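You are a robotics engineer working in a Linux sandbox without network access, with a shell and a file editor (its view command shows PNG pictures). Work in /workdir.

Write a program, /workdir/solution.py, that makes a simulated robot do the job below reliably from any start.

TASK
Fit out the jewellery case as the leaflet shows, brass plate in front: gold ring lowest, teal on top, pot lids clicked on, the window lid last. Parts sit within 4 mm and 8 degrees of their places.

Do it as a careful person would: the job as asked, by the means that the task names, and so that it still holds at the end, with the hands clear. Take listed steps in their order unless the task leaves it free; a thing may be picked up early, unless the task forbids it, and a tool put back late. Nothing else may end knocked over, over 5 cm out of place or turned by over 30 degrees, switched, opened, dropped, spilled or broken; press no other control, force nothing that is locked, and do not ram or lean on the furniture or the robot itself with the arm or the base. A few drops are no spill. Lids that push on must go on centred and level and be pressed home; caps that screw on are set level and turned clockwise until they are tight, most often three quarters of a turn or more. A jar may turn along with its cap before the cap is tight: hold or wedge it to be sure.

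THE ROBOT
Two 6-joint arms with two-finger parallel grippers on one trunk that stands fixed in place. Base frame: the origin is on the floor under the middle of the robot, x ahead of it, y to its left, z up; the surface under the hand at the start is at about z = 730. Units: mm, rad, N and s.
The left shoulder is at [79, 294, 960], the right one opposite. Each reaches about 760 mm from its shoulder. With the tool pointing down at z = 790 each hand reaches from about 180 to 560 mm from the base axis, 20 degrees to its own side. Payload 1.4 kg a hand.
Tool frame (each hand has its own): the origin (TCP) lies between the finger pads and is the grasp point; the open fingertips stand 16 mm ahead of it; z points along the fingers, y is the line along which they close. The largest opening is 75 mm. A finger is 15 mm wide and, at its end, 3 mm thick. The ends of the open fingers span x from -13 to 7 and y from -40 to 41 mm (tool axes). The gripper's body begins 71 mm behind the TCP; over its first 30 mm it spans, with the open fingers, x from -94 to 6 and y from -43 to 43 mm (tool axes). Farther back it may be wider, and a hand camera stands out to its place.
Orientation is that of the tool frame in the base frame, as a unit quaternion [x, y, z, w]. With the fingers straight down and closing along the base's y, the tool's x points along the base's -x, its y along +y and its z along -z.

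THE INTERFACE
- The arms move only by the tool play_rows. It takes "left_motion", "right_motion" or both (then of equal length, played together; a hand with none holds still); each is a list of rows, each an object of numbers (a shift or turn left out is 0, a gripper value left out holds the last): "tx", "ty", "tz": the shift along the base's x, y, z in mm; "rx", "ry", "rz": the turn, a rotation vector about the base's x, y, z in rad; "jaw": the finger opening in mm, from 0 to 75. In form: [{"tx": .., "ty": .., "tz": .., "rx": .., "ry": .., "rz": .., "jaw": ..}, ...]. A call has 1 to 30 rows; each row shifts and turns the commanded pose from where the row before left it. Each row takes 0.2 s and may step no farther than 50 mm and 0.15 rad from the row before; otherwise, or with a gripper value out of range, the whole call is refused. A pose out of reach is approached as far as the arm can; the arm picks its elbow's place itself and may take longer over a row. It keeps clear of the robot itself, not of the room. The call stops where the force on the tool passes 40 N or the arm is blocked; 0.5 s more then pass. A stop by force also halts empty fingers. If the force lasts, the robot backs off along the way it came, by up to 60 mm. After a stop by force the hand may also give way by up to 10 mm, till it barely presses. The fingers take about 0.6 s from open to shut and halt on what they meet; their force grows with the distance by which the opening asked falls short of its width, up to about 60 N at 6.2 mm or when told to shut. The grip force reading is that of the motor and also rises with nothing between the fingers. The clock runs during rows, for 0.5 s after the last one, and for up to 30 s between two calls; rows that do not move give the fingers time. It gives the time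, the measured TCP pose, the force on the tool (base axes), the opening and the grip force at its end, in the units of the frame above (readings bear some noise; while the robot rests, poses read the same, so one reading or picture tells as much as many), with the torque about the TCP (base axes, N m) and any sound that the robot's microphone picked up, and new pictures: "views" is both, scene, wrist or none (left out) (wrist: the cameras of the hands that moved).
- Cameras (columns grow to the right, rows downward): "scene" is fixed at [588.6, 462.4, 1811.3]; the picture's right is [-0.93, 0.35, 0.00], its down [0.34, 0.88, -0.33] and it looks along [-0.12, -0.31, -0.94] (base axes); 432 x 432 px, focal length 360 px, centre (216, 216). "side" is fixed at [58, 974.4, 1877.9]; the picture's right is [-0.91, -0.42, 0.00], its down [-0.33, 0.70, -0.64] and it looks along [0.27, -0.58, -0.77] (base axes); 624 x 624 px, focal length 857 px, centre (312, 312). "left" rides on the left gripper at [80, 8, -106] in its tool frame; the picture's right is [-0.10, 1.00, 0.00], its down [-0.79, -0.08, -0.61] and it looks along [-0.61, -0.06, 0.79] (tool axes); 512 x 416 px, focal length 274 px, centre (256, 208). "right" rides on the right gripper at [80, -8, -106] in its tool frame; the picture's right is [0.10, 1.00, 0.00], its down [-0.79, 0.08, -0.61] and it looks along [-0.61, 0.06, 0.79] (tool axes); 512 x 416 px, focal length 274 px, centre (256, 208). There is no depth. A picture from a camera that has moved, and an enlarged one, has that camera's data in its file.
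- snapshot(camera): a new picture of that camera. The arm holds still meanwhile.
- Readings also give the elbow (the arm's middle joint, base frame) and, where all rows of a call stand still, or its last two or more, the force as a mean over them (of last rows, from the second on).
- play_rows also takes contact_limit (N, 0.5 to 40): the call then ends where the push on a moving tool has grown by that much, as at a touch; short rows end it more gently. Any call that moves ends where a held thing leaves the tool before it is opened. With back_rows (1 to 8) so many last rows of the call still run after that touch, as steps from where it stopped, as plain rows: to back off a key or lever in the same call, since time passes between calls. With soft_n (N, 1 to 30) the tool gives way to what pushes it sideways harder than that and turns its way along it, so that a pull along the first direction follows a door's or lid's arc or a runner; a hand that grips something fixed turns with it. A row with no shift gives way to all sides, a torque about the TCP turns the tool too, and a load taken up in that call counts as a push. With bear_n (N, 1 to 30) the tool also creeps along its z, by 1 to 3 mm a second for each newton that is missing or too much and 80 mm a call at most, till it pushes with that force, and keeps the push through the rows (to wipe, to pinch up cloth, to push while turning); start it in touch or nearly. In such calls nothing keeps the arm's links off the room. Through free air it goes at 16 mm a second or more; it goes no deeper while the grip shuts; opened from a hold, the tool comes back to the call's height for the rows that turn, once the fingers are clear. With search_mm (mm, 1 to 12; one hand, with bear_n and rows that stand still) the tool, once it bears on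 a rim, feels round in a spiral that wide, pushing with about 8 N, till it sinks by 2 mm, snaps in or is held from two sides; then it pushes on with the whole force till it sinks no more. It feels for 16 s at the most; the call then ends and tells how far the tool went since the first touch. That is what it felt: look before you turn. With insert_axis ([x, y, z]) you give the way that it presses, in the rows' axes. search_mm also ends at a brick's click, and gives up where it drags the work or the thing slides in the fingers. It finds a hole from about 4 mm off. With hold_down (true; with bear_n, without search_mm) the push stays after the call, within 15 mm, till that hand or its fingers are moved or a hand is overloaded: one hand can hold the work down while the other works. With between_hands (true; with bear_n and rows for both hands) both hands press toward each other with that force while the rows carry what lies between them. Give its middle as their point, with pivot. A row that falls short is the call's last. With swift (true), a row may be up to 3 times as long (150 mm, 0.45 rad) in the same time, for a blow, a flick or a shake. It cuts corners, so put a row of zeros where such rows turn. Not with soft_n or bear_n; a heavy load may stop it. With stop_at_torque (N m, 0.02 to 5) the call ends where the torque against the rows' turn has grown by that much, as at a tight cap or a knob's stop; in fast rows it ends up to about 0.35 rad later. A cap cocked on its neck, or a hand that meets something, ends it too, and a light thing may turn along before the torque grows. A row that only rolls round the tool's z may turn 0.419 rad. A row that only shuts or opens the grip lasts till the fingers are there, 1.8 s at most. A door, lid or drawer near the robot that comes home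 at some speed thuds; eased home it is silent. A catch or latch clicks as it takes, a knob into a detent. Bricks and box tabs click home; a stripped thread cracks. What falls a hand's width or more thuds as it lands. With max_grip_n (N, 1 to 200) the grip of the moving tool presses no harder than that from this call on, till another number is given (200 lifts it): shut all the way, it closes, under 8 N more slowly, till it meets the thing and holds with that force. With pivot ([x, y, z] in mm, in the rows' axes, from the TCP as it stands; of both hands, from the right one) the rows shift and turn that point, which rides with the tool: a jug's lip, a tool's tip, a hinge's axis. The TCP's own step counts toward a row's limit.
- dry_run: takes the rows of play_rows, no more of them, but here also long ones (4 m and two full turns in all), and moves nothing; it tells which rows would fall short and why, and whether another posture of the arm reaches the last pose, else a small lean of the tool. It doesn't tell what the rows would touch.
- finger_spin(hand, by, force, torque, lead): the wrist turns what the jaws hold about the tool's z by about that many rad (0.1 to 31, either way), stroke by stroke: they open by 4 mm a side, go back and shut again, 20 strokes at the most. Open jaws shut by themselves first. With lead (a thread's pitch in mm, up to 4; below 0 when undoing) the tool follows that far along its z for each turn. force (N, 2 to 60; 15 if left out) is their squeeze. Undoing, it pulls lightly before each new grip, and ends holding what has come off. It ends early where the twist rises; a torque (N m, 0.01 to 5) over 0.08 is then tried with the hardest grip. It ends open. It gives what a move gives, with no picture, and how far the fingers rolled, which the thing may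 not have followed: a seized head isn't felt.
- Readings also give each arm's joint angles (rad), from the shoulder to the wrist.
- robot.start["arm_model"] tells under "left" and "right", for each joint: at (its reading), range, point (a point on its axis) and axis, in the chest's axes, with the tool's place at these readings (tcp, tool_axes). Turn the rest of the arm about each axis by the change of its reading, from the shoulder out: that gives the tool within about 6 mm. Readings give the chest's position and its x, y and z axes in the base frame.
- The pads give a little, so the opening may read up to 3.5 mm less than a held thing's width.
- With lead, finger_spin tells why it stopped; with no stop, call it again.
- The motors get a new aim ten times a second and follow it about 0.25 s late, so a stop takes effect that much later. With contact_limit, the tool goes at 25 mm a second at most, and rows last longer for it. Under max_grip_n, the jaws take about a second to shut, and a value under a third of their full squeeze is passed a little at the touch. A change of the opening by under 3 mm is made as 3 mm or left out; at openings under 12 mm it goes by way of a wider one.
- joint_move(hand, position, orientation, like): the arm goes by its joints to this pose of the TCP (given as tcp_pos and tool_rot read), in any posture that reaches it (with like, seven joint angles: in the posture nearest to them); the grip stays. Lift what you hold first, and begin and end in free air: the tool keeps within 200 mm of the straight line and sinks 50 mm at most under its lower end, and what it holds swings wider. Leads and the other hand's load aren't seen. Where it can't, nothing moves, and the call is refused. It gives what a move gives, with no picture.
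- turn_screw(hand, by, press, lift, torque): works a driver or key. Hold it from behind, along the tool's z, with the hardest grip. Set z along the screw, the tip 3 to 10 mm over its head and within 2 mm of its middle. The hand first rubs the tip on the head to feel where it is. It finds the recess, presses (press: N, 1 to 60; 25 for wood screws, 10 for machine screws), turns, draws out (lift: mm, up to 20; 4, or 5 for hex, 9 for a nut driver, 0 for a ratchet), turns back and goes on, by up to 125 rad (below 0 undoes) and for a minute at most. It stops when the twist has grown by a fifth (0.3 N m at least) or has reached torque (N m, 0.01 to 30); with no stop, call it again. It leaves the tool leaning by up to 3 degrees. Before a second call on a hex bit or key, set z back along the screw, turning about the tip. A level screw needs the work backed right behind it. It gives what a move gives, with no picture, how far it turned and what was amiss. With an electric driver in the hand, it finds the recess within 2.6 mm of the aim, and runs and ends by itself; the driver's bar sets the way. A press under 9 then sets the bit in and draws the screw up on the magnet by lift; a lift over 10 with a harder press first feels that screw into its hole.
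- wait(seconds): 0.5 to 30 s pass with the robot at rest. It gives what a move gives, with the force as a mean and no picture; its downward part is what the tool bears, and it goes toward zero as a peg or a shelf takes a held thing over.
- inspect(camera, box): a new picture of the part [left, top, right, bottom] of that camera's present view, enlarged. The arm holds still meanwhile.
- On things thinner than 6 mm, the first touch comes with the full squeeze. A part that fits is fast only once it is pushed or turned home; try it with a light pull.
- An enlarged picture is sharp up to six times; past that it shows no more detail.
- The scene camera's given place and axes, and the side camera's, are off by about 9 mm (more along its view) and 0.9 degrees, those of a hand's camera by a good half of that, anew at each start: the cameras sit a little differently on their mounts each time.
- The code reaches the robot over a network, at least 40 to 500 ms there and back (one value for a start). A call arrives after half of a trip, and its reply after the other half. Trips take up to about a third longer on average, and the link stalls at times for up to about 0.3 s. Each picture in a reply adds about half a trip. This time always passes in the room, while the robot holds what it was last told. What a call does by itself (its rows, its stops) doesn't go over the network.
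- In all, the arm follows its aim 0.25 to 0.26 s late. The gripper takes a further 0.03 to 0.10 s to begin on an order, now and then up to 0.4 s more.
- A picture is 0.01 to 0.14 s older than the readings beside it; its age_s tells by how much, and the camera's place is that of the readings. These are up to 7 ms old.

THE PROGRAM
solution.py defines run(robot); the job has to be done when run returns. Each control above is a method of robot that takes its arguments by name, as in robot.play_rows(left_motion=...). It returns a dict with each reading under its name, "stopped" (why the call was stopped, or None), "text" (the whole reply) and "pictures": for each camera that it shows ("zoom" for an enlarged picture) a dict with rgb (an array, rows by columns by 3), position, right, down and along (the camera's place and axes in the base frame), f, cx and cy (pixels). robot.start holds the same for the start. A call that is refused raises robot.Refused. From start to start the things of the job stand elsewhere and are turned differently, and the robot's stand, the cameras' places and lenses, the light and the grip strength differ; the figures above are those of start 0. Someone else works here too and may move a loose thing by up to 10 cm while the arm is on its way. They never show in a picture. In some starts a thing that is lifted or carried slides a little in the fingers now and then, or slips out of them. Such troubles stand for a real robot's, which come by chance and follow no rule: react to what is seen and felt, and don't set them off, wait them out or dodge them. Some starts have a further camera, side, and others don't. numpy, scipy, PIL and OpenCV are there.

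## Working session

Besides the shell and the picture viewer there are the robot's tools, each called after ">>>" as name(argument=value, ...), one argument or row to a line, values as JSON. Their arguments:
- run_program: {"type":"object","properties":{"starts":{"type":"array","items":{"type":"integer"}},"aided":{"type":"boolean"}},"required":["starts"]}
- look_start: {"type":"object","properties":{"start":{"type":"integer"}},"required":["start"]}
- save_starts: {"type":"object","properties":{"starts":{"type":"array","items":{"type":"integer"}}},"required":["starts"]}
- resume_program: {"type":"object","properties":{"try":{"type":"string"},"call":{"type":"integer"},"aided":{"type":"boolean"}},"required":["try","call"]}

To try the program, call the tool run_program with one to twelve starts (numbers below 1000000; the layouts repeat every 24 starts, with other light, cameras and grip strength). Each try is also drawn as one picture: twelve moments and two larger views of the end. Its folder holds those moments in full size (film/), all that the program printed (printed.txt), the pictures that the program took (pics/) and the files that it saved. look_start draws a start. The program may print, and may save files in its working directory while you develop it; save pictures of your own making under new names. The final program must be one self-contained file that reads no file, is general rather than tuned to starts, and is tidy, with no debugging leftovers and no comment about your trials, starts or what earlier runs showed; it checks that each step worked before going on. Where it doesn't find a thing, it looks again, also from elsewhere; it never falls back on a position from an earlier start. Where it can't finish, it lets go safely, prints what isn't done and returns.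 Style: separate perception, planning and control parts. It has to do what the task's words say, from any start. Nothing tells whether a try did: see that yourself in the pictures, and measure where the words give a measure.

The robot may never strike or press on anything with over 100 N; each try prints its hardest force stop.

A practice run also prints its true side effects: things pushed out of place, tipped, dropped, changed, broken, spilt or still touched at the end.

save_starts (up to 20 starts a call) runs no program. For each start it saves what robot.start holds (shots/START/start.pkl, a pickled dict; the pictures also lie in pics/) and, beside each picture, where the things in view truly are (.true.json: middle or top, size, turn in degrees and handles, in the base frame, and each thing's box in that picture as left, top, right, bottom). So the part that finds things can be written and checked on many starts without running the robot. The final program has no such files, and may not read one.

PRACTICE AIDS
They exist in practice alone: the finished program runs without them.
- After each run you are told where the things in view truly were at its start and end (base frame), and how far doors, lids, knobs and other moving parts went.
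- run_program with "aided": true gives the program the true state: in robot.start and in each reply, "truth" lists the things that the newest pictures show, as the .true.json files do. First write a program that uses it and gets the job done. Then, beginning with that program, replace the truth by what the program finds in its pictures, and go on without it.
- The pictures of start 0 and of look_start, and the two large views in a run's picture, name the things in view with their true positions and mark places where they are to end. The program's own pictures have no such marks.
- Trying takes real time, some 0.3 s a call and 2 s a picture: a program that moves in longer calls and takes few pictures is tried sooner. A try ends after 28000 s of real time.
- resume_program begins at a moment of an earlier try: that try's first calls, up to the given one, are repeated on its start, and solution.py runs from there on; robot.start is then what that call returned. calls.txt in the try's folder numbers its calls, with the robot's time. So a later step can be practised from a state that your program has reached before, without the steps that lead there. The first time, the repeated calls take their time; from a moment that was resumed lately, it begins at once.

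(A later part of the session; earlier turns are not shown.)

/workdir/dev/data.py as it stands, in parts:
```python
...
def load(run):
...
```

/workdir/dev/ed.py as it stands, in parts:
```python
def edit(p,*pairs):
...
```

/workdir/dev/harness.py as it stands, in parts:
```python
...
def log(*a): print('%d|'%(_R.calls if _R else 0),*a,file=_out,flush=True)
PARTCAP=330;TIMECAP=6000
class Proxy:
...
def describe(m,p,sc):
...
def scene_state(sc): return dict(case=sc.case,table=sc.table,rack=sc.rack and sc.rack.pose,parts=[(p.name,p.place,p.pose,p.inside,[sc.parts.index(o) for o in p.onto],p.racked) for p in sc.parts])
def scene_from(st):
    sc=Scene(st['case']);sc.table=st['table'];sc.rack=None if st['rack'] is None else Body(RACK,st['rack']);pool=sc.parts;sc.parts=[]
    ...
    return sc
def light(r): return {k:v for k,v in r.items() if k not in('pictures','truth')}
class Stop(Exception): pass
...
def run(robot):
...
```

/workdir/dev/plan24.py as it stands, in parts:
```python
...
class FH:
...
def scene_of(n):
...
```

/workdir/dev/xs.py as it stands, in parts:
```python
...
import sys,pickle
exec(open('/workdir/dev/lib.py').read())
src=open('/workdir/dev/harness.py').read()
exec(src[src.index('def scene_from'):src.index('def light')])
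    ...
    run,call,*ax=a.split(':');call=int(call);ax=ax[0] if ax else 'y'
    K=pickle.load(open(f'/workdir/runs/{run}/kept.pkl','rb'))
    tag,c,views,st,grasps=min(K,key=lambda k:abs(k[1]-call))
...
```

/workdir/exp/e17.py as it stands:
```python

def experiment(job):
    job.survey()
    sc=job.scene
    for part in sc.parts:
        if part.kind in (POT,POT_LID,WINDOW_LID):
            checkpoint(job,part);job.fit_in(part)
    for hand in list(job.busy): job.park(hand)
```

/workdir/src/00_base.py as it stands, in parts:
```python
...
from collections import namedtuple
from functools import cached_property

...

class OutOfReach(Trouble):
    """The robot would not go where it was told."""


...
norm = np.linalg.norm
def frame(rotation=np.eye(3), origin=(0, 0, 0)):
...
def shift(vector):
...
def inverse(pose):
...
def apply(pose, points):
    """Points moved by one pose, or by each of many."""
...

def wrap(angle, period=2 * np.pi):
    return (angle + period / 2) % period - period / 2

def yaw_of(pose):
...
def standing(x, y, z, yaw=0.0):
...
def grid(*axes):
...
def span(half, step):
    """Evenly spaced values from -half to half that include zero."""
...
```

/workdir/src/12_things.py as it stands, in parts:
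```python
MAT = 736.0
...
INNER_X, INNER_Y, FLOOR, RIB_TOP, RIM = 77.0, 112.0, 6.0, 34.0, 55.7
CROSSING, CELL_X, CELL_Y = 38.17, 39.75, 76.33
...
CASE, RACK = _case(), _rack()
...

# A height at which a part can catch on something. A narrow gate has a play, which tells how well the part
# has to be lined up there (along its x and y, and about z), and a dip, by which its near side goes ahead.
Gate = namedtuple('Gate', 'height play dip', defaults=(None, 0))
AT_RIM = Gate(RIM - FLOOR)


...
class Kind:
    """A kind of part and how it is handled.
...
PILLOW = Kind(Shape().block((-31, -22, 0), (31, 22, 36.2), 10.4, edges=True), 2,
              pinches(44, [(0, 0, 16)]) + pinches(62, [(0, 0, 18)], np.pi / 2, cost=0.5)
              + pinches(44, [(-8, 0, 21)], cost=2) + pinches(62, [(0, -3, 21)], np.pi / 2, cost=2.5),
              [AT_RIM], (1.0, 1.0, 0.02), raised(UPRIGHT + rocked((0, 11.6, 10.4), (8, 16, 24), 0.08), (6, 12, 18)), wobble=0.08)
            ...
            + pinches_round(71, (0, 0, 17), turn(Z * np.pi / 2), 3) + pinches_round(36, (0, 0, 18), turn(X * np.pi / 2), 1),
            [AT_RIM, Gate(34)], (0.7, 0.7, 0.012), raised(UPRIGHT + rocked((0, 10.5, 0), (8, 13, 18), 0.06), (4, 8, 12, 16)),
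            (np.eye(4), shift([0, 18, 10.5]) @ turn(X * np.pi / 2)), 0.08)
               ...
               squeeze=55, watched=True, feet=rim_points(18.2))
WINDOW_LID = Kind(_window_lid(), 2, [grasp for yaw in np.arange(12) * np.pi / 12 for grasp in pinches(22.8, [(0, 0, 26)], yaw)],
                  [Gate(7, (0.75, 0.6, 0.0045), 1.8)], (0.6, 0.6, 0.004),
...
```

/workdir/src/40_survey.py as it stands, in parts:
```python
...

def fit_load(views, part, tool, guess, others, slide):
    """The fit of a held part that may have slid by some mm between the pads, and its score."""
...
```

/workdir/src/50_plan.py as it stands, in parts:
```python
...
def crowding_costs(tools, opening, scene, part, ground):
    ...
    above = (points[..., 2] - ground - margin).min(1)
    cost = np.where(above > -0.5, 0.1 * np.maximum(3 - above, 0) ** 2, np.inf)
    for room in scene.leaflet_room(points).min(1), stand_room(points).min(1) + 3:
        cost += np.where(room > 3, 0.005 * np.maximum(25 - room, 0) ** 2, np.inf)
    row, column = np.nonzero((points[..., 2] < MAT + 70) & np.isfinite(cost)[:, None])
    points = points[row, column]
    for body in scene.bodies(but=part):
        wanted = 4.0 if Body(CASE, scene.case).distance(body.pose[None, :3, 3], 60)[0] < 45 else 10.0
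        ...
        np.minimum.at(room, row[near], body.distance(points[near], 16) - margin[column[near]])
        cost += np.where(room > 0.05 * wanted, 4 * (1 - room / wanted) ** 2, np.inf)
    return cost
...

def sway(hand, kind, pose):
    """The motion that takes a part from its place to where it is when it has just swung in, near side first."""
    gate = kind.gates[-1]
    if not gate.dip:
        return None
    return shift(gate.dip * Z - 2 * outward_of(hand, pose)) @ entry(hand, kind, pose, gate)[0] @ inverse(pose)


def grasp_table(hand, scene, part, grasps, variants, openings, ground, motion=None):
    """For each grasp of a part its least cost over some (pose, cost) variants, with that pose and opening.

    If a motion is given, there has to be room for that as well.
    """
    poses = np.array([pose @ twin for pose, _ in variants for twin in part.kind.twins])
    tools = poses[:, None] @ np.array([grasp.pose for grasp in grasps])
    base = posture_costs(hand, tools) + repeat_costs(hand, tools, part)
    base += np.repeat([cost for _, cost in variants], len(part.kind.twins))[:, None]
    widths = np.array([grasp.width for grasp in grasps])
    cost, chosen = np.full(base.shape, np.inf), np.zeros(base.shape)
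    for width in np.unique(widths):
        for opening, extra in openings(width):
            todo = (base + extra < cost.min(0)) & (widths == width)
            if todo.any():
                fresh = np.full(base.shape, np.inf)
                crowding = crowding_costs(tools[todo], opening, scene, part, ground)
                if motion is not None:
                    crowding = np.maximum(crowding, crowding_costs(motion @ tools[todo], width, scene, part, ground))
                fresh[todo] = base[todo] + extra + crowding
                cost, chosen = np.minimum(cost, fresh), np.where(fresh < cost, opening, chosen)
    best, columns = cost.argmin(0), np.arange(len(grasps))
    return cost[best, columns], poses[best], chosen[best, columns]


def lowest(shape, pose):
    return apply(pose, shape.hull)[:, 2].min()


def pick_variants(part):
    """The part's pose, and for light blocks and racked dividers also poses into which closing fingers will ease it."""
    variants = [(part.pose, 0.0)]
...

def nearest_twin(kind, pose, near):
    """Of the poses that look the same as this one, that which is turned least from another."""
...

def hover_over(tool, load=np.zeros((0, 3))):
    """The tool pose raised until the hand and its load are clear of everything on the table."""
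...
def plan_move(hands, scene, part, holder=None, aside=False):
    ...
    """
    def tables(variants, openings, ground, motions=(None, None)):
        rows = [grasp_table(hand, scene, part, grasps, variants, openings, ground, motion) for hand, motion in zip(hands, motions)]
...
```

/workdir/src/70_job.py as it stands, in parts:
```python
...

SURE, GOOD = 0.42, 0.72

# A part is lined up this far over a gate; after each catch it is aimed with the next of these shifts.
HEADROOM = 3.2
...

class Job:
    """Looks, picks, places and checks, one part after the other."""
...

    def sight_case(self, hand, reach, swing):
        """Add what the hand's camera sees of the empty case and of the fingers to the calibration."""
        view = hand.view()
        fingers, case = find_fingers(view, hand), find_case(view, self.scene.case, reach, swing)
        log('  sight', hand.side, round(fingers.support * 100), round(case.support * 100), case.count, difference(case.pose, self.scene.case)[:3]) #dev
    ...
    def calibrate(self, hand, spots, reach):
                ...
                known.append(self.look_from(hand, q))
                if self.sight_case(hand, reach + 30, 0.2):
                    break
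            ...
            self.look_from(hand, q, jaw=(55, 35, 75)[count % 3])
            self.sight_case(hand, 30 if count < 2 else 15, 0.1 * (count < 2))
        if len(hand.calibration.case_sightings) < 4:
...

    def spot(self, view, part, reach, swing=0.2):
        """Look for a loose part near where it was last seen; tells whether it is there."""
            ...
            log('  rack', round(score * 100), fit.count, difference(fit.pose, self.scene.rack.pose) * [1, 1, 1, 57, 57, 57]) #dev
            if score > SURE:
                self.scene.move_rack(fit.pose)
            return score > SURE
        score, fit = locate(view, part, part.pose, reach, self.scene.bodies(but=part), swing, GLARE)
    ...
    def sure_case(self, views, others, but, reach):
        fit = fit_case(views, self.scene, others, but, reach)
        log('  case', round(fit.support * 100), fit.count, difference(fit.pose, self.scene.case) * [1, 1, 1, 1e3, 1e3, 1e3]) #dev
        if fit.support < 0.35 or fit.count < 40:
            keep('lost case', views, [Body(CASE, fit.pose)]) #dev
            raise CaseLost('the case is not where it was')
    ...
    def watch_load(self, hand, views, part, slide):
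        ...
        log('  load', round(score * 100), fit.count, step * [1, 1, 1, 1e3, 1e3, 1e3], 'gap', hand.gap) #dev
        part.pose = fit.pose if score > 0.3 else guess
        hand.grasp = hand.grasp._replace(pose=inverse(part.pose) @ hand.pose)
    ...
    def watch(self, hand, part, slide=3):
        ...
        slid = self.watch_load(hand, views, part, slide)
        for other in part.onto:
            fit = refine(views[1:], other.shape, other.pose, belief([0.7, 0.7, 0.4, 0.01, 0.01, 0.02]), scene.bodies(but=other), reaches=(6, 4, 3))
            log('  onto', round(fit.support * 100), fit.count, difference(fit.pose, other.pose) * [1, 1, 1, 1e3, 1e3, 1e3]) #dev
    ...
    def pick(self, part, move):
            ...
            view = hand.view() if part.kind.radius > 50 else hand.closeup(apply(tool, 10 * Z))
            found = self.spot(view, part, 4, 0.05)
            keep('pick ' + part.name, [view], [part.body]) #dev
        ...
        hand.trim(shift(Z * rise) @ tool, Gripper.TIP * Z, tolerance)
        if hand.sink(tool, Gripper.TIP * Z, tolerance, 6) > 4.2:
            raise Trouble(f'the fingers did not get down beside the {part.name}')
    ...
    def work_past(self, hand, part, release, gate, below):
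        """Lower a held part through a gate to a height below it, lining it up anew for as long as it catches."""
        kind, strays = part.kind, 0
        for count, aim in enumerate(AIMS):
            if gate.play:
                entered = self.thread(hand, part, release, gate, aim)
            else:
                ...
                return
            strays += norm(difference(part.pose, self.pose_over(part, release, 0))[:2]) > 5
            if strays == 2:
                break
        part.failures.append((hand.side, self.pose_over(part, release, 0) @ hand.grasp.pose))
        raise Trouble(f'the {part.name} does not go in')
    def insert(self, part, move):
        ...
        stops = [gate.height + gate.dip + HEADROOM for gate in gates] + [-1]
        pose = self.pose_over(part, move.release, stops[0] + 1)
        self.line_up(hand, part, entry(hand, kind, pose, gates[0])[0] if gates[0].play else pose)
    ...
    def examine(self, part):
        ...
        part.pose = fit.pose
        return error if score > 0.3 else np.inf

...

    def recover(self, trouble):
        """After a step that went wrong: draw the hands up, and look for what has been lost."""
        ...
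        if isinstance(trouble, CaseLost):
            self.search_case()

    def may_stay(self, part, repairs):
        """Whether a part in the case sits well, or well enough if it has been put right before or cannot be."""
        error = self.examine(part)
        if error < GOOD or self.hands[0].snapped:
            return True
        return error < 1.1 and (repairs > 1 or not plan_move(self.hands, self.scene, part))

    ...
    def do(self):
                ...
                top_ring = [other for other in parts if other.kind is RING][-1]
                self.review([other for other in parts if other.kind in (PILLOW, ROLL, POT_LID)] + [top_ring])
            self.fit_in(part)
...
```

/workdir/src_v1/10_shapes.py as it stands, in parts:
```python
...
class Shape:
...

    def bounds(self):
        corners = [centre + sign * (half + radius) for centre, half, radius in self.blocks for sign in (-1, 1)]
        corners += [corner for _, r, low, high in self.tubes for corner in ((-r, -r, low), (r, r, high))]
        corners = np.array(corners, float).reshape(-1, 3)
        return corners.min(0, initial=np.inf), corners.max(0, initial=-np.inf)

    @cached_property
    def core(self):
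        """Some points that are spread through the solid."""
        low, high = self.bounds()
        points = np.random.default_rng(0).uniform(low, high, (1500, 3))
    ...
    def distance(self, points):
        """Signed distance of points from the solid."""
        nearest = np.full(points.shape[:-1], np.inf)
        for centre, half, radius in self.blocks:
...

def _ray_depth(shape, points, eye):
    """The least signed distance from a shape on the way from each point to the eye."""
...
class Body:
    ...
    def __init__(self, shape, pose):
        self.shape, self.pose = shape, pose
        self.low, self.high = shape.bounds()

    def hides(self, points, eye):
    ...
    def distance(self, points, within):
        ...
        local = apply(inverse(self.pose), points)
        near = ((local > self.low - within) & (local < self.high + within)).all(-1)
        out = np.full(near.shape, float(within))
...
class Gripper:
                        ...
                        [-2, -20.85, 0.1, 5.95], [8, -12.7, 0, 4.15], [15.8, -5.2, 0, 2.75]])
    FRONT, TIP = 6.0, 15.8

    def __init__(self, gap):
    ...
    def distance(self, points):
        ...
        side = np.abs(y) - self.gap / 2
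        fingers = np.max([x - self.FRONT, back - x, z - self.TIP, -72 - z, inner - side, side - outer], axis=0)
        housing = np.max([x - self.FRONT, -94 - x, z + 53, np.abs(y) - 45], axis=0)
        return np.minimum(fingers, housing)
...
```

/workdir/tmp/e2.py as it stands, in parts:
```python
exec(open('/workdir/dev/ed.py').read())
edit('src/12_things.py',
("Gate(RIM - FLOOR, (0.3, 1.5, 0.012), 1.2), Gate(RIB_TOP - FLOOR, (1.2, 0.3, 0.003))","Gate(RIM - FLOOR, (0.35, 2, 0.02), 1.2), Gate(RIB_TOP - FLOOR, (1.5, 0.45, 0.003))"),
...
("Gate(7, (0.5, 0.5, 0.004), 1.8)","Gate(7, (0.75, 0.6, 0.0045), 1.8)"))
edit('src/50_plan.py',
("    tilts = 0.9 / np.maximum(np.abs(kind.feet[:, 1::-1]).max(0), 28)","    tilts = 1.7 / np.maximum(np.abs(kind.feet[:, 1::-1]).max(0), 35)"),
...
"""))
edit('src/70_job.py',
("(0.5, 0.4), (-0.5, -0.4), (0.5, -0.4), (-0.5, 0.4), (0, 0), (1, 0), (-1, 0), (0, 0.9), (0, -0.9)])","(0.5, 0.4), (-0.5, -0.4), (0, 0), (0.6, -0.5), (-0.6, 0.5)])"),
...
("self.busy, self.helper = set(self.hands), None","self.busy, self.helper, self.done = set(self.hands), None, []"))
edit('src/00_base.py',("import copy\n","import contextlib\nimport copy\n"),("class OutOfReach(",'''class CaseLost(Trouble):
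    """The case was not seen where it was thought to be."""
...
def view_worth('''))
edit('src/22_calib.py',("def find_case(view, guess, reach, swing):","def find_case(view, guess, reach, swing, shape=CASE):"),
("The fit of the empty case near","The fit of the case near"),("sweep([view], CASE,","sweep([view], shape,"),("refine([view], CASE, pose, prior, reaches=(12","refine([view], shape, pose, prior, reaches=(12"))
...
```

View /workdir/tmp/m.png

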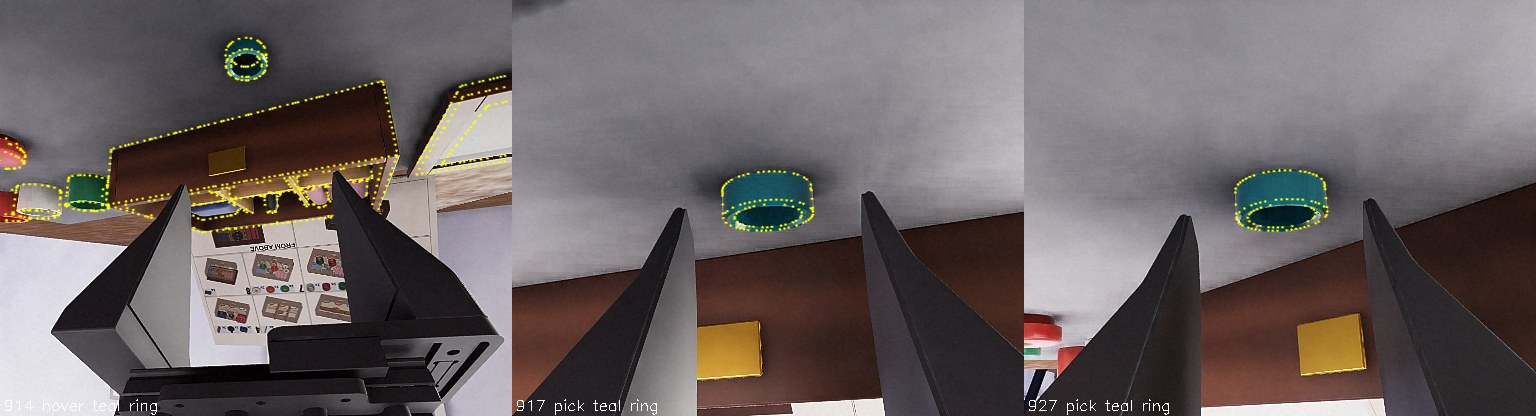

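```bash
cd /workdir; rm -rf src_v2; cp -r src src_v2; cat dev/ed.py; cat > tmp/e.py <<'E'
exec(open('/workdir/dev/ed.py').read())
edit('src/50_plan.py',
(("def sway(hand","def lowest("),'''def sway(hand, kind, pose):
    """The motion that takes a part from its place to where it is when it has just swung in, near side first."""
    gate = kind.gates[-1]
    if not gate.dip:
        return np.eye(4)
    return shift(gate.dip * Z - 2 * outward_of(hand, pose)) @ entry(hand, kind, pose, gate)[0] @ inverse(pose)


def blindness_costs(tools, scene):
    """How far the hand's camera sinks behind the walls while the hand works in the case."""
    heights = apply(tools, CAMERA_PLACE)[..., 0, 2] - MAT
    return 0.002 * np.maximum(RIM + 35 - heights, 0) ** 2 * scene.within_case(tools[0])


def grasp_table(hand, scene, part, grasps, variants, openings, ground, motion=np.eye(4)):
    """For each grasp of a part its least cost over some (pose, cost) variants, with that pose and opening.

    There has to be room for the open fingers, and for the closed ones after a further motion.
    """
    poses = np.array([pose @ twin for pose, _ in variants for twin in part.kind.twins])
    tools = poses[:, None] @ np.array([grasp.pose for grasp in grasps])
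    base = posture_costs(hand, tools) + repeat_costs(hand, tools, part)
    base += np.repeat([cost for _, cost in variants], len(part.kind.twins))[:, None]
    widths, ranks = np.array([grasp.width for grasp in grasps]), base.argsort(0).argsort(0)
    cost, chosen = np.full(base.shape, np.inf), np.zeros(base.shape)
    for width, (first, last) in itertools.product(np.unique(widths), itertools.pairwise([0, 2, 8, np.inf])):
        for opening, extra in openings(width):
            todo = (base + extra < cost.min(0)) & (widths == width) & (first <= ranks) & (ranks < last)
            crowding = np.zeros(base.shape)
            for stage, gap in (np.eye(4), opening), (motion, width):
                if todo.any():
                    crowding[todo] = np.maximum(crowding[todo], crowding_costs(stage @ tools[todo], gap, scene, part, ground))
                    todo &= base + extra + crowding < cost
            cost[todo], chosen[todo] = base[todo] + extra + crowding[todo], opening
    best, columns = cost.argmin(0), np.arange(len(grasps))
    return cost[best, columns], poses[best], chosen[best, columns]


'''),
("    cost = np.where(above > -0.5, 0.1 * np.maximum(3 - above, 0) ** 2, np.inf)\n",
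 "    cost = np.where(above > -0.5, 0.1 * np.maximum(3 - above, 0) ** 2, np.inf) + blindness_costs(tools, scene)\n"),
("motions=(None, None)","motions=(np.eye(4), np.eye(4))"),
("def hover_over(",'''def clear_aim(part, gate):
    """By how much a part is held aside of its place, along and across that, while it passes a gate."""
    if part.kind is not ROLL or gate.height <= 0:
        return np.zeros(2)
    return np.array([gate.aside, 0.16 * (CELL_Y - part.place[1, 3])])


def likeliest_aim(play, catches):
    """Where a gate most likely is, from where it is seen, given the aims at which a part has caught on it."""
    offsets = grid(span(2, 0.25), span(2, 0.25))
    odds = np.exp(-0.5 * np.sum(offsets ** 2, axis=1))
    for catch in catches:
        odds *= 1 - 0.45 * np.exp(-np.sum((offsets - catch / play) ** 2, axis=1))
    return offsets[odds.argmax()] * play


def hover_over('''))
edit('src/12_things.py',
(("# A height at which a part","AT_RIM ="),'''# A height at which a part can catch on something. A narrow gate has a play, which tells how well the part
# has to be lined up there (along its x and y, and about z), and a dip, by which its near side goes ahead.
# Where only one end of the part can catch, it is held so far aside along its x.
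Gate = namedtuple('Gate', 'height play dip aside', defaults=(None, 0, 0))
'''),
("[AT_RIM, Gate(34)]","[AT_RIM._replace(aside=-2.5), Gate(34, aside=0.5)]"))
edit('src/10_shapes.py',("    FRONT, TIP = 6.0, 15.8\n","    FRONT, TIP, EYE = 6.0, 15.8, (80, 0, -106)\n"))
edit('src/50_plan.py',("apply(tools, CAMERA_PLACE)[..., 0, 2]","apply(tools, [Gripper.EYE])[:, 0, 2]"))
edit('src/70_job.py',
(("# A part is lined up this far","class Job"),'''# A part is lined up this far over a gate.
HEADROOM = 3.2


'''),
("def sight_case(self, hand, reach, swing):","def sight_case(self, hand, guess, reach, swing):"),
("find_case(view, self.scene.case, reach, swing)","find_case(view, guess, reach, swing)"),
("if self.sight_case(hand, reach + 30, 0.2):","if self.sight_case(hand, standing(*spot, yaw_of(self.scene.case)), reach + 30, 0.2):"),
("self.sight_case(hand, 30 if","self.sight_case(hand, self.scene.case, 30 if"),
('''    def spot(self, view, part, reach, swing=0.2):''','''    def spot(self, view, part, reach, swing=0.2, enough=SURE):'''),
('''            if score > SURE:
                self.scene.move_rack(fit.pose)
            return score > SURE''','''            if score > enough:
                self.scene.move_rack(fit.pose)
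            return score > enough'''),
('''        if score > SURE:
            part.pose = nearest_twin(part.kind, fit.pose, part.pose)
        return score > SURE''','''        if score > enough:
            part.pose = nearest_twin(part.kind, fit.pose, part.pose)
        return score > enough'''),
("found = self.spot(view, part, 4, 0.05)","found = self.spot(view, part, 4, 0.05, FAINT)"),
("SURE, GOOD = 0.42, 0.72","# The scores from which a fit counts where little or some else could be mistaken for the part.\nFAINT, SURE = 0.3, 0.42\n\n# The share of the allowed error within which a part is left alone.\nGOOD = 0.72"),
("fit.pose if score > 0.3 else guess","fit.pose if score > FAINT else guess"),
("return error if score > 0.3 else","return error if score > FAINT else"),
('''        fit = fit_case(views, self.scene, others, but, reach)
''','''        """The case's pose in some views; where they show too little of it, the last one."""
        fit = fit_case(views, self.scene, others, but, reach)
'''),
('''        if fit.support < 0.35 or fit.count < 40:
''','''        if fit.count < 80:
            return self.scene.case
        if fit.support < 0.35:
'''),
("tolerance, 6) > 4.2","tolerance, min(6, rise / 2.4)) > 4.2"),
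(("        kind, strays = part.kind, 0\n","            if gate.play:\n"),'''        kind, catches = part.kind, []
        for count in range(7):
            aim = clear_aim(part, gate) + likeliest_aim(kind.play[:2], catches)
'''),
(("            strays += norm(","        part.failures.append((hand.side, self.pose_over"),'''            miss = part.pose[:3, 3] - self.pose_over(part, release, 0, clear_aim(part, gate))[:3, 3]
            catches.append((miss @ (self.scene.case @ part.place)[:3, :3])[:2])
            if np.sum(norm(catches, axis=1) > 5) == 2:
                break
'''),
("pose = self.pose_over(part, move.release, stops[0] + 1)","pose = self.pose_over(part, move.release, stops[0] + 1, clear_aim(part, gates[0]))"),
('''        if error < GOOD or self.hands[0].snapped:
            return True
''','''        if error < GOOD or self.hands[0].snapped or (part.kind is POT_LID and is_plugged(self.scene, part)):
            return True
'''))
edit('src/50_plan.py',("def nearest_twin(",'''def is_plugged(scene, lid):
    """Whether a pot lid's plug is in the mouth of its pot all round, so that a press will send it home."""
    feet = apply(inverse(destination(scene, lid)) @ lid.pose, lid.kind.feet)
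    return norm(feet.mean(0)[:2]) < 2.2 and feet[:, 2].mean() < lid.kind.gates[0].height - 1.7


def nearest_twin('''))
E
python3 tmp/e.py && (python3 dev/plan24.py 5 13 19 > tmp/p1.txt & python3 dev/plan24.py 14 3 10 > tmp/p2.txt; wait; cat tmp/p1.txt tmp/p2.txt)
```

```text
def edit(p,*pairs):
    p='/workdir/'+p;s=open(p).read()
    for a,b in pairs:
        if isinstance(a,tuple):
            i=s.index(a[0]);j=s.index(a[1],i) if a[1] else len(s);s=s[:i]+b+s[j:]
        else:
            assert a in s,(p,a);s=s.replace(a,b)
    open(p,'w').write(s)
5 [595. 130.] 25 moves 68s
   ring roll: R w71 o75 s55/55 halt(410,245)t0 c20.2 | L w21 o41 s30/30 h16 t0 c7.7
13 [594. 123.] 26 moves 125s
   ring roll: R w36 o56 s30/30 halt(513,-272)t89 c15.9 | R w71 o75 s30/48 halt(405,216)t12 c11.1 | L w21 o41 s23/26 h0 t13 c2.1
19 [605. 118.] 24 moves 80s
   ring roll: R w21 o41 s55/55 mis10 halt(465,188)t0 c16.5 | L w21 o41 s30/30 h16 t0 c8.2
14 [495. 130.] 20 moves 82s

3 [495.  68.] 20 moves 91s

10 [548.  97.] 20 moves 42s
```

```bash
cd /workdir; (python3 dev/plan24.py 5 > tmp/p1.txt &  python3 -m cProfile -s cumtime dev/plan24.py 14 > tmp/p2.txt; wait); cat tmp/p1.txt; head -52 tmp/p2.txt | cut -c1-150
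```

```text
5 [595. 130.] 25 moves 68s
   long divider: L w5 o25 s23/23 h14 t4 c6.6
   short divider: L w5 o25 s23/23 h0 t0 c0.8
   short divider: L w5 o25 s15/15 h0 t0 c0.6
   ring post: L w15 o35 s30/30 h0 t0 c1.1
   ring roll: R w21 o41 s45/45 halt(410,245)t0 c7.3 | L w21 o41 s30/32 h0 t13 c2.3
   ring roll: R w71 o75 s45/45 halt(410,245)t0 c11.1 | L w21 o41 s30/32 h0 t13 c2.2
   pillow: R w62 o75 s50/50 halt(410,245)t0 c13.7 | L w44 o64 s23/32 h18 t24 c7.8
   ring roll: R w71 o75 s55/55 halt(410,245)t0 c20.2 | L w21 o41 s30/30 h16 t0 c7.7
   gold ring: L w24 o44 s30/30 h3 t0 c2.3
   silver ring: L w24 o44 s30/30 h3 t0 c2.4
   teal ring: L w24 o44 s38/38 h3 t0 c2.7
   green pot: R w44 o64 s23/23 halt(410,80)t0 c4.8 | L w44 o64 s30/30 h0 t0 c1.3
   red pot: R w44 o64 s8/8 halt(410,20)t0 c3.7 | L w44 o64 s15/15 h0 t0 c0.6
   white pot: R w44 o64 s15/15 halt(410,80)t0 c4.3 | L w44 o64 s0/0 h0 t0 c1.1
   green pot lid: L w44 o64 s30/30 h0 t0 c2.2
   red pot lid: L w44 o64 s23/23 h0 t0 c1.2
   white pot lid: L w44 o64 s45/45 h0 t0 c4.6
   window lid: L w22 o42 s30/30 h0 t0 c0.9
14 [495. 130.] 20 moves 84s
   long divider: L w5 o25 s0/0 h0 t0 c0.3
   short divider: L w5 o25 s8/8 h0 t0 c0.2
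   short divider: L w5 o25 s8/8 h0 t0 c0.2
   ring roll: R w71 o75 s30/30 halt(355,215)t0 c8.6 | L w21 o41 s8/15 h0 t13 c1.5
   ring post: L w15 o35 s15/15 h0 t0 c0.2
   pillow: R w44 o64 s30/31 h0 t8 c3.5
   ring roll: L w21 o41 s38/39 mis8 h0 t13 c5.0
   ring roll: R w71 o75 s40/40 halt(310,230)t0 c14.4 | L w21 o41 s8/8 h16 t0 c5.0
   gold ring: L w24 o44 s0/0 h0 t0 c1.2
   silver ring: L w24 o44 s0/0 h0 t0 c0.5
   teal ring: L w24 o44 s0/0 h0 t0 c0.7
   green pot: L w44 o64 s30/30 h0 t0 c1.4
   red pot: R w44 o64 s30/30 h0 t0 c1.8
   white pot: L w44 o64 s30/30 h0 t0 c1.6
   green pot lid: L w44 o64 s15/15 h0 t0 c0.8
   red pot lid: L w44 o64 s0/0 h0 t0 c0.4
   white pot lid: L w44 o64 s30/30 h0 t0 c1.8
   window lid: L w22 o42 s8/8 h0 t0 c0.1
         18410975 function calls (18394176 primitive calls) in 84.685 seconds

   Ordered by: cumulative time

   ncalls  tottime  percall  cumtime  percall filename:lineno(function)
    537/1    0.012    0.000   84.686   84.686 {built-in method builtins.exec}
        1    0.001    0.001   84.686   84.686 plan24.py:1(<module>)
       20    0.005    0.000   83.727    4.186 50_plan.py:327(plan_move)
      160    0.003    0.000   83.665    0.523 50_plan.py:333(tables)
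      320    0.356    0.001   83.660    0.261 50_plan.py:177(grasp_table)
     2342    9.203    0.004   82.781    0.035 50_plan.py:120(crowding_costs)
    89072    2.768    0.000   41.963    0.000 10_shapes.py:137(distance)
  1259517   31.433    0.000   31.433    0.000 {method 'reduce' of 'numpy.ufunc' objects}
    89135    8.353    0.000   30.926    0.000 10_shapes.py:91(distance)
  1019465    0.475    0.000   29.185    0.000 {method 'max' of 'numpy.ndarray' objects}
  1019465    0.307    0.000   28.710    0.000 _methods.py:41(_amax)
   888215    5.753    0.000   21.754    0.000 10_shapes.py:104(_box_distance)
    98550    7.157    0.000    7.437    0.000 00_base.py:60(apply)
    86691    0.075    0.000    4.780    0.000 10_shapes.py:129(__init__)
    86700    3.771    0.000    4.705    0.000 10_shapes.py:60(bounds)
   888215    0.336    0.000    2.975    0.000 einsumfunc.py:1057(einsum)
     2342    0.771    0.000    2.946    0.001 12_things.py:258(leaflet_room)
   888215    2.639    0.000    2.639    0.000 {built-in method numpy._core._multiarray_umath.c_einsum}
     2342    0.327    0.000    2.491    0.001 10_shapes.py:206(skin)
       72    0.005    0.000    2.063    0.029 __init__.py:1(<module>)
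     2342    1.236    0.001    1.614    0.001 20_arm.py:19(stand_room)
     4685    0.025    0.000    1.404    0.000 fromnumeric.py:3052(max)
     4690    0.044    0.000    1.379    0.000 fromnumeric.py:69(_wrapreduction)
    91414    0.065    0.000    1.373    0.000 {method 'all' of 'numpy.ndarray' objects}
    91934    0.044    0.000    1.309    0.000 _methods.py:66(_all)
    93836    0.559    0.000    1.238    0.000 00_base.py:56(inverse)
    49692    0.804    0.000    1.131    0.000 _index_tricks_impl.py:344(__getitem__)
        1    0.004    0.004    0.911    0.911 <string>:1(<module>)
```

```bash
cd /workdir; cat > tmp/e.py <<'E'
exec(open('/workdir/dev/ed.py').read())
edit('src/00_base.py',("from functools import cached_property","from functools import cached_property, reduce"),
("def wrap(",'''def largest(vectors):
    """The largest component of each vector; much faster than max() on so short an axis."""
    return reduce(np.maximum, np.moveaxis(vectors, -1, 0))


def wrap('''))
edit('src/10_shapes.py',
(('''        nearest = np.full(points.shape[:-1], np.inf)''',"def _ray_depth"),'''        x, y, z = np.moveaxis(points, -1, 0).copy()
        nearest = np.full(x.shape, np.inf)
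        for centre, half, radius in self.blocks:
            beyond = [np.abs(along - middle) - size for along, middle, size in zip((x, y, z), centre, half)]
            nearest = np.minimum(nearest, _box_distance(beyond) - radius)
        out = np.sqrt(x * x + y * y) if self.tubes else None
        for inner, outer, bottom, top in self.tubes:
            nearest = np.minimum(nearest, _box_distance([np.maximum(inner - out, out - outer), np.maximum(bottom - z, z - top)]))
        return nearest


def _box_distance(beyond):
    """Signed distance from a box, given how far points are beyond its faces along each axis."""
    return np.sqrt(sum(np.maximum(each, 0) ** 2 for each in beyond)) + np.minimum(reduce(np.maximum, beyond), 0)


def _crossing(points, eye, low, high):
    """At what shares of the way from each point to the eye that way enters and leaves a box."""
    way = eye - points + 1e-9
    a, b = (low - points) / way, (high - points) / way
    return np.maximum(largest(np.minimum(a, b)), 0), np.minimum(-largest(-np.maximum(a, b)), 1)


'''),
("    def bounds(self):\n        corners = [centre","    @cached_property\n    def bounds(self):\n        corners = [centre"),
("    def bounds(self):\n        return self.ridges","    @cached_property\n    def bounds(self):\n        return self.ridges"),
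('''    def bounds(self):
        return np.array([-94, -66, -150]), np.array([self.FRONT, 66, self.TIP])

''',''),
("    FRONT, TIP, EYE = 6.0, 15.8, (80, 0, -106)\n","    FRONT, TIP, EYE = 6.0, 15.8, (80, 0, -106)\n    bounds = np.array([-94, -66, -150]), np.array([FRONT, 66, TIP])\n"),
("        self.low, self.high = shape.bounds()\n","        self.low, self.high = shape.bounds\n"),
("bounds()","bounds"),
("near = ((local > self.low - within) & (local < self.high + within)).all(-1)","near = largest(np.maximum(self.low - local, local - self.high)) < within"),
("np.max([x - self.FRONT, back - x, z - self.TIP, -72 - z, inner - side, side - outer], axis=0)","reduce(np.maximum, [x - self.FRONT, back - x, z - self.TIP, -72 - z, inner - side, side - outer])"),
("np.max([x - self.FRONT, -94 - x, z + 53, np.abs(y) - 45], axis=0)","reduce(np.maximum, [x - self.FRONT, -94 - x, z + 53, np.abs(y) - 45])"))
edit('src/50_plan.py',
(('''    points = points[row, column]
''',"        cost += np.where(room > 0.05 * wanted"),'''    points, case = points[row, column], Body(CASE, scene.case)
    x, y, _ = points.T.copy()
    for body in scene.bodies(but=part):
        near = np.flatnonzero(np.maximum(np.abs(x - body.pose[0, 3]), np.abs(y - body.pose[1, 3])) < norm(body.high[:2]) + 16)
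        if not len(near):
            continue
        wanted = 4.0 if case.distance(body.pose[None, :3, 3], 60)[0] < 45 else 10.0
        room = np.full(len(tools), wanted)
        np.minimum.at(room, row[near], body.distance(points[near], 16) - margin[column[near]])
'''))
E
python3 tmp/e.py; grep -n "bounds" src/*.py dev/*.py exp/e17.py | cut -c1-140;  python3 -m cProfile -s tottime dev/plan24.py 14 > tmp/p2.txt; head -40 tmp/p2.txt | cut -c1-150
```

```text
src/10_shapes.py:61:    def bounds(self):
src/10_shapes.py:70:        low, high = self.bounds
src/10_shapes.py:77:        points = grid(*np.linspace(*self.bounds, 9).T)
src/10_shapes.py:119:    low, high = shape.bounds
src/10_shapes.py:132:        self.low, self.high = shape.bounds
src/10_shapes.py:160:    def bounds(self):
src/10_shapes.py:178:    bounds = np.array([-94, -66, -150]), np.array([FRONT, 66, TIP])
14 [495. 130.] 20 moves 24s
   long divider: L w5 o25 s0/0 h0 t0 c0.3
   short divider: L w5 o25 s8/8 h0 t0 c0.2
   short divider: L w5 o25 s8/8 h0 t0 c0.2
   ring roll: R w71 o75 s30/30 halt(355,215)t0 c8.6 | L w21 o41 s8/15 h0 t13 c1.5
   ring post: L w15 o35 s15/15 h0 t0 c0.2
   pillow: R w44 o64 s30/31 h0 t8 c3.5
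   ring roll: L w21 o41 s38/39 mis8 h0 t13 c5.0
   ring roll: R w71 o75 s40/40 halt(310,230)t0 c14.4 | L w21 o41 s8/8 h16 t0 c5.0
   gold ring: L w24 o44 s0/0 h0 t0 c1.2
   silver ring: L w24 o44 s0/0 h0 t0 c0.5
   teal ring: L w24 o44 s0/0 h0 t0 c0.7
   green pot: L w44 o64 s30/30 h0 t0 c1.4
   red pot: R w44 o64 s30/30 h0 t0 c1.8
   white pot: L w44 o64 s30/30 h0 t0 c1.6
   green pot lid: L w44 o64 s15/15 h0 t0 c0.8
   red pot lid: L w44 o64 s0/0 h0 t0 c0.4
   white pot lid: L w44 o64 s30/30 h0 t0 c1.8
   window lid: L w22 o42 s8/8 h0 t0 c0.1
         8079899 function calls (8063099 primitive calls) in 24.415 seconds

   Ordered by: internal time

   ncalls  tottime  percall  cumtime  percall filename:lineno(function)
     2342    3.618    0.002   22.964    0.010 50_plan.py:120(crowding_costs)
    23073    3.033    0.000    7.503    0.000 10_shapes.py:92(distance)
    32488    2.452    0.000    2.533    0.000 00_base.py:60(apply)
    23010    1.896    0.000   11.251    0.000 10_shapes.py:138(distance)
   948749    1.585    0.000    1.585    0.000 10_shapes.py:107(<genexpr>)
    39048    1.231    0.000    1.231    0.000 {method 'reduce' of 'numpy.ufunc' objects}
   239527    1.086    0.000    4.070    0.000 10_shapes.py:105(_box_distance)
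     2342    1.059    0.000    1.406    0.001 20_arm.py:19(stand_room)
   239527    0.844    0.000    2.430    0.000 {built-in method builtins.sum}
   262537    0.788    0.000    0.788    0.000 {built-in method _functools.reduce}
    49692    0.699    0.000    0.976    0.000 _index_tricks_impl.py:344(__getitem__)
     2342    0.597    0.000    2.275    0.001 12_things.py:258(leaflet_room)
    11467    0.345    0.000    0.345    0.000 {method 'at' of 'numpy.ufunc' objects}
    46840    0.320    0.000    0.320    0.000 {method 'nonzero' of 'numpy.ndarray' objects}
      320    0.284    0.001   23.720    0.074 50_plan.py:180(grasp_table)
     2342    0.264    0.000    2.020    0.001 10_shapes.py:206(skin)
```

```bash
cd /workdir; ls runs/032_start53/pics | wc -l; ls runs/032_start53/pics | sed -n '9,24p' | tr '\n' ' '; head -12 runs/032_start53/calls.txt; cat runs/032_start53/pics/002_left.json | head -c 600; grep -c "inspect\|snapshot" runs/032_start53/calls.txt; ls exp
```

```text
894
002_left.json 002_left.png 004_left.json 004_left.png 006_left.json 006_left.png 007_left.json 007_left.png 009_left.json 009_left.png 011_left.json 011_left.png 012_left.json 012_left.png 014_left.json 014_left.png 1 3.6 s play_rows
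2 8.1 s play_rows
3 14.0 s play_rows
4 18.6 s play_rows
5 24.3 s play_rows
6 29.6 s play_rows
7 33.9 s play_rows
8 38.8 s play_rows
9 44.2 s play_rows
10 48.9 s play_rows
11 53.7 s play_rows
12 57.4 s play_rows
{"position": [286.9, 138.6, 1073.8], "right": [0.0789, 0.9966, 0.0246], "down": [0.5144, -0.0619, 0.8554], "along": [0.8539, -0.0548, -0.5175], "f": 274.1, "cx": 256.0, "cy": 208.0, "age_s": 0.078}314
e1.py
e10.py
e11.py
e12.py
e13.py
e14.py
e15.py
e16.py
e17.py
e2.py
e3.py
e4.py
e5.py
e6.py
e7.py
e8.py
e9.py
fit0.py
fit1.py
fit2.py
g1.py
g2.py
kin.py
rect.py
```

```bash
cd /workdir; cat > dev/rv.py <<'E'
"""helpers to replay kept views"""
exec(open('/workdir/dev/lib.py').read())
_src=open('/workdir/dev/harness.py').read()
exec(_src[_src.index('def scene_from'):_src.index('def light')])
class Run:
    def __init__(s,name):
        s.d=glob.glob(f'/workdir/runs/{name}*')[0];s.K=pickle.load(open(s.d+'/kept.pkl','rb'))
        s.P=[(f[:-5]+'.png',json.load(open(f))) for f in sorted(glob.glob(s.d+'/pics/*.json'),key=lambda f:(int(f.split('/')[-1].split('_')[0]),f)) if '/000_' not in f]
    def entry(s,call):
        tag,c,vs,st,gr=min(s.K,key=lambda k:abs(k[1]-call));views=[]
        frac=c/s.K[-1][1]
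        for vc,cam,f,ce,hands in vs:
            cands=[(abs(i/len(s.P)-frac)*60+norm(np.array(j['position'])-cam[:3,3])/10+1e3*(abs(j['f']-f)+abs(j['cx']-.5-ce[0])+abs(j['cy']-.5-ce[1])>.3),i) for i,(p,j) in enumerate(s.P)]
            i=min(cands)[1];p,j=s.P[i];j=dict(j,rgb=cv2.imread(p)[:,:,::-1]);views.append(View(j,cam,[Body(Gripper(g),q) for q,g in hands]));views[-1].file=p
        return tag,views,scene_from(st),gr
E
cat > tmp/pr.py <<'E'
exec(open('/workdir/dev/rv.py').read())
R=Run('032_start53')
import cProfile,pstats
tag,views,sc,gr=R.entry(1353);print(tag,[v.file[-14:] for v in views]);part=[p for p in sc.parts if p.name=='red pot lid'][0]
def work():
    t=time.time();f=fit_case(views[:2],sc,[part.body],part,3);print(f.support,f.count,time.time()-t)
    t=time.time();f=fit_case(views[2:],sc,[part.body],part,12);print(f.support,f.count,time.time()-t)
    t=time.time();s,f=fit_load(views,part,views[0].hands[0].pose,part.pose,sc.bodies(but=part),3);print(s,f.count,time.time()-t)
    t=time.time();s,f=fit_seated(views[1:2],part,sc.bodies(but=part));print(s,f.count,time.time()-t)
cProfile.run('work()','tmp/prof');pstats.Stats('tmp/prof').sort_stats('cumtime').print_stats(28)
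E
python3 tmp/pr.py | cut -c1-140
```

```text
watch red pot lid ['/1420_left.png', '/1421_zoom.png', '/1422_zoom.png']
0.6438534745555983 1682 0.6054379940032959
0.5288403463930483 723 0.4931180477142334
0.49669500170124803 292 0.5394620895385742
0.4420201268921549 114 0.27608704566955566
Sat Dec 26 04:40:11 2026    tmp/prof

         452034 function calls (451577 primitive calls) in 1.914 seconds

   Ordered by: cumulative time
   List reduced from 274 to 28 due to restriction <28>

   ncalls  tottime  percall  cumtime  percall filename:lineno(function)
        1    0.000    0.000    1.914    1.914 {built-in method builtins.exec}
        1    0.000    0.000    1.914    1.914 <string>:1(<module>)
        1    0.000    0.000    1.914    1.914 /workdir/tmp/pr.py:5(work)
        5    0.000    0.000    1.605    0.321 /workdir/src/30_view.py:173(settle)
       12    0.024    0.002    1.207    0.101 /workdir/src/30_view.py:136(refine)
        2    0.000    0.000    1.098    0.549 /workdir/src/40_survey.py:123(fit_case)
       97    0.054    0.001    1.009    0.010 /workdir/src/30_view.py:64(outline)
      104    0.023    0.000    0.885    0.009 /workdir/src/30_view.py:36(sees)
2152/1704    0.005    0.000    0.848    0.000 /workdir/src/10_shapes.py:134(hides)
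        5    0.001    0.000    0.636    0.127 /workdir/src/30_view.py:159(sweep)
     1989    0.020    0.000    0.621    0.000 /workdir/src/10_shapes.py:82(hides)
     3202    0.014    0.000    0.550    0.000 {built-in method builtins.sum}
        1    0.000    0.000    0.539    0.539 /workdir/src/40_survey.py:145(fit_load)
     1632    0.150    0.000    0.518    0.000 /workdir/src/10_shapes.py:117(_ray_depth)
       16    0.000    0.000    0.514    0.032 /workdir/src/30_view.py:164(<genexpr>)
        9    0.045    0.005    0.514    0.057 /workdir/src/30_view.py:119(match)
        9    0.190    0.021    0.449    0.050 /workdir/src/30_view.py:108(edge_maps)
       28    0.029    0.001    0.375    0.013 /workdir/src/10_shapes.py:163(hides)
     4016    0.163    0.000    0.297    0.000 /workdir/src/10_shapes.py:110(_crossing)
        1    0.000    0.000    0.276    0.276 /workdir/src/40_survey.py:132(fit_seated)
       88    0.065    0.001    0.226    0.003 /workdir/src/30_view.py:82(edges_near)
     4439    0.212    0.000    0.212    0.000 {method 'reduce' of 'numpy.ufunc' objects}
     1498    0.057    0.000    0.147    0.000 /workdir/src/10_shapes.py:92(distance)
     8032    0.010    0.000    0.134    0.000 /workdir/src/00_base.py:81(largest)
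      135    0.001    0.000    0.115    0.001 /workdir/src/10_shapes.py:183(hides)
      264    0.078    0.000    0.078    0.000 {remap}
```

```bash
cd /workdir; cat > tmp/pr.py <<'E'
exec(open('/workdir/dev/rv.py').read())
import re
for name in ('032_start55','032_start53','032_start48'):
    R=Run(name);prev=None
    # exact mapping: pictures in order of calls
    for k in R.K:
        if k[0].startswith('watch') and 'pot lid' in k[0] and (prev is None or not prev.startswith('watch')):
            # choose pictures by position and focal
            tag,c,vs,st,gr=k;views=[]
            for vc,cam,f,ce,hands in vs:
                cands=[(abs(int(p.split('/')[-1].split('_')[0])-vc*1.049)/12+norm(np.array(j['position'])-cam[:3,3])/10+1e3*(abs(j['f']-f)+abs(j['cx']-.5-ce[0])+abs(j['cy']-.5-ce[1])>.3),i) for i,(p,j) in enumerate(R.P)]
                p,j=R.P[min(cands)[1]];views.append(View(dict(j,rgb=cv2.imread(p)[:,:,::-1]),cam,[Body(Gripper(g),q) for q,g in hands]));views[-1].file=p
            sc=scene_from(st);lid=[p for p in sc.parts if p.name==tag[6:]][0];pot=lid.onto[0]
            prior=belief([1.5,1.5,3,.05,.05,.1]);o=sc.bodies(but=pot)
            f=[refine(views[1:],pot.shape,pose,prior,o,reaches=(6,4,3)) for pose in (pot.pose,lid.pose@shift(-27*Z))]
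            print(name,c,tag,[v.file[-14:] for v in views],[(round(x.support,2),x.count) for x in f])
        prev=k[0]
E
python3 tmp/pr.py | cut -c1-170
```

```text
032_start55 1037 watch green pot lid ['/1095_left.png', '/1099_zoom.png', '/1100_zoom.png'] [(np.float64(0.82), 241), (np.float64(0.44), 199)]
032_start55 1099 watch red pot lid ['/1159_left.png', '/1162_zoom.png', '/1163_zoom.png'] [(np.float64(0.9), 311), (np.float64(0.44), 220)]
032_start55 1142 watch red pot lid ['/1203_left.png', '/1206_zoom.png', '/1207_zoom.png'] [(np.float64(0.23), 288), (np.float64(0.54), 207)]
032_start53 1262 watch green pot lid ['/1326_left.png', '/1329_zoom.png', '/1330_zoom.png'] [(np.float64(0.86), 306), (np.float64(0.4), 226)]
032_start53 1333 watch red pot lid ['/1398_left.png', '/1401_zoom.png', '/1402_zoom.png'] [(np.float64(0.83), 402), (np.float64(0.36), 220)]
032_start53 1384 watch white pot lid ['/1449_left.png', '/1453_zoom.png', '/1454_zoom.png'] [(np.float64(0.85), 242), (np.float64(0.25), 231)]
032_start48 1430 watch green pot lid ['/1497_left.png', '/1498_zoom.png', '/1499_zoom.png'] [(np.float64(0.7), 265), (np.float64(0.45), 230)]
032_start48 1506 watch red pot lid ['/1574_left.png', '/1575_zoom.png', '/1576_zoom.png'] [(np.float64(0.84), 346), (np.float64(0.41), 216)]
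032_start48 1576 watch white pot lid ['/1645_left.png', '/1646_zoom.png', '/1647_zoom.png'] [(np.float64(0.74), 335), (np.float64(0.3), 243)]
```

```bash
cd /workdir; cat > tmp/e.py <<'E'
exec(open('/workdir/dev/ed.py').read())
edit('src/00_base.py',('''class OutOfReach(''','''class PotLifted(Trouble):
    """A lid that was taken off its pot has brought the pot along."""


class OutOfReach('''))
edit('src/12_things.py',
("WINDOW_LID = Kind(",'''LIDDED = shift(27 * Z)
LIDDED_POT = Kind(Shape().tube(0, 22, 0, 41).circle(22, 40.9).circle(22, 0).circle(6.6, 41),
                  24, POT.grasps, POT.gates, POT.play, feet=POT.feet)
WINDOW_LID = Kind('''))
edit('src/40_survey.py',("def fit_load(",'''def brings_pot(views, lid, scene):
    """Whether the pot of a lifted lid hangs on it rather than stands in the case."""
    pot, prior = lid.onto[0], belief([1.5, 1.5, 3, 0.05, 0.05, 0.1])
    stands, hangs = (refine(views, pot.shape, pose, prior, scene.bodies(but=pot), reaches=(6, 4, 3)).support
                     for pose in (pot.pose, lid.pose @ inverse(LIDDED)))
    return hangs > stands + 0.1


def fit_load('''))
edit('src/70_job.py',
('''        for other in part.onto:
            fit = refine(views[1:]''','''        if part.kind is POT_LID and slide > 3 and brings_pot(views[1:], part, scene):
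            raise PotLifted(f'the {part.name} does not come off its pot')
        for other in part.onto:
            fit = refine(views[1:]'''),
('''    def recover(self, trouble):''','''    def put_pot_back(self, hand):
        """Put a pot that hangs on the held lid back into its seat."""
        parts, lid, pot = self.scene.parts, hand.load, hand.load.onto[0]
        both = Part(pot.name, LIDDED_POT, pot.colour, pot.place)
        both.pose = lid.pose @ inverse(LIDDED)
        hand.load, hand.grasp = both, hand.grasp._replace(pose=LIDDED @ hand.grasp.pose)
        self.scene.parts = [part for part in parts if part not in (lid, pot)] + [both]
        try:
            self.fit_in(both)
        finally:
            self.scene.parts = parts
            pot.pose, lid.pose, lid.inside = both.pose, both.pose @ LIDDED, True

    def recover(self, trouble):'''),
('''            self.search_case()

''','''            self.search_case()
        if isinstance(trouble, PotLifted):
            self.put_pot_back(next(hand for hand in self.hands if hand.grasp))

'''),
("if other.kind in (PILLOW, ROLL, POT_LID)]","if other.kind in (PILLOW, ROLL)]"))
edit('dev/harness.py',("TIMECAP=6000","TIMECAP=7500"))
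E
python3 tmp/e.py; cat > tmp/pr.py <<'E'
exec(open('/workdir/dev/plan24.py').read().split("if __name__")[0])
j=json.load(open('runs/032_start67/pics/002_left.json'));j['rgb']=cv2.imread('runs/032_start67/pics/002_left.png')[:,:,::-1]
cam=frame(np.array([j['right'],j['down'],j['along']]).T,j['position'])
st,sc=scene_of(19);k=Kinematics(st,'left');c=Calibration(k,st,'left')
v=View(j,cam,[Body(Gripper(75),cam@inverse(c.mount))])
t=time.time();f=find_case(v,standing(500,130,MAT),180,.2);print(f.support,f.count,f.pose[:3,3],time.time()-t)
for n in (3,7,14):
    st,sc=scene_of(n);hands=[FH(st,s) for s in('left','right')];order_by_reach(hands,sc)
    for p in sc.parts:
        if p.kind is ROLL:
            p.pose=standing(380,230,MAT,0);m=plan_move(hands,sc,p);g=p.place@m.release
            print(n,describe(m,p,sc),'place y',p.place[1,3],'top leans to y %+.2f'%g[1,2],'parting',m.parting)
        p.pose=destination(sc,p);p.inside=True
        if p.kind is RING: break
print([likeliest_aim((.7,.7),np.array(c)) for c in ([],[[0,-.5]],[[0,0]],[[0,0],[0,0]],[[0,-.5],[.6,.5]])])
E
python3 tmp/pr.py; python3 dev/lint.py
```

```text
0.8540863487400573 441 [626.5 114.9 746. ] 2.0209639072418213
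3 L w21 o41 s15/20 h0 t13 c1.6 place y 98.33 top leans to y -0.22 parting 25.0
3 L w21 o41 s8/15 h0 t13 c1.4 place y 55.03 top leans to y +0.22 parting 25.0
3 L w21 o41 s15/15 h16 t0 c5.6 place y 76.63 top leans to y +0.00 parting 25.0
7 L w21 o25 s0/13 h0 t13 c5.3 place y 98.33 top leans to y -0.22 parting 25.0
7 L w21 o25 s0/13 h0 t13 c5.3 place y 55.03 top leans to y +0.22 parting 25.0
7 L w21 o25 s0/0 h16 t0 c8.5 place y 76.63 top leans to y +0.00 parting 25.0
14 L w21 o41 s15/20 h0 t13 c1.6 place y 98.33 top leans to y -0.22 parting 25.0
14 L w21 o41 s15/20 h0 t13 c1.5 place y 55.03 top leans to y +0.22 parting 25.0
14 L w21 o41 s8/8 h16 t0 c5.6 place y 76.63 top leans to y +0.00 parting 25.0
[array([0., 0.]), array([0. , 0.2]), array([-0.3, -0.2]), array([-0.5, -0.3]), array([-0.2,  0.2])]
undefined {'experiment'}
attrs {'dip', '_replace', 'halt', 'parting'}
unused ['__getattr__', '_creeps']
```

```bash
cd /workdir; python3 dev/mk.py; python3 -c "
import ast;ast.parse(open('solution.py').read())"; df -h /workdir | tail -1; du -sh runs
```

```text
/dev/vda        252G  4.2G   78G   6% /
2.6G	runs
```

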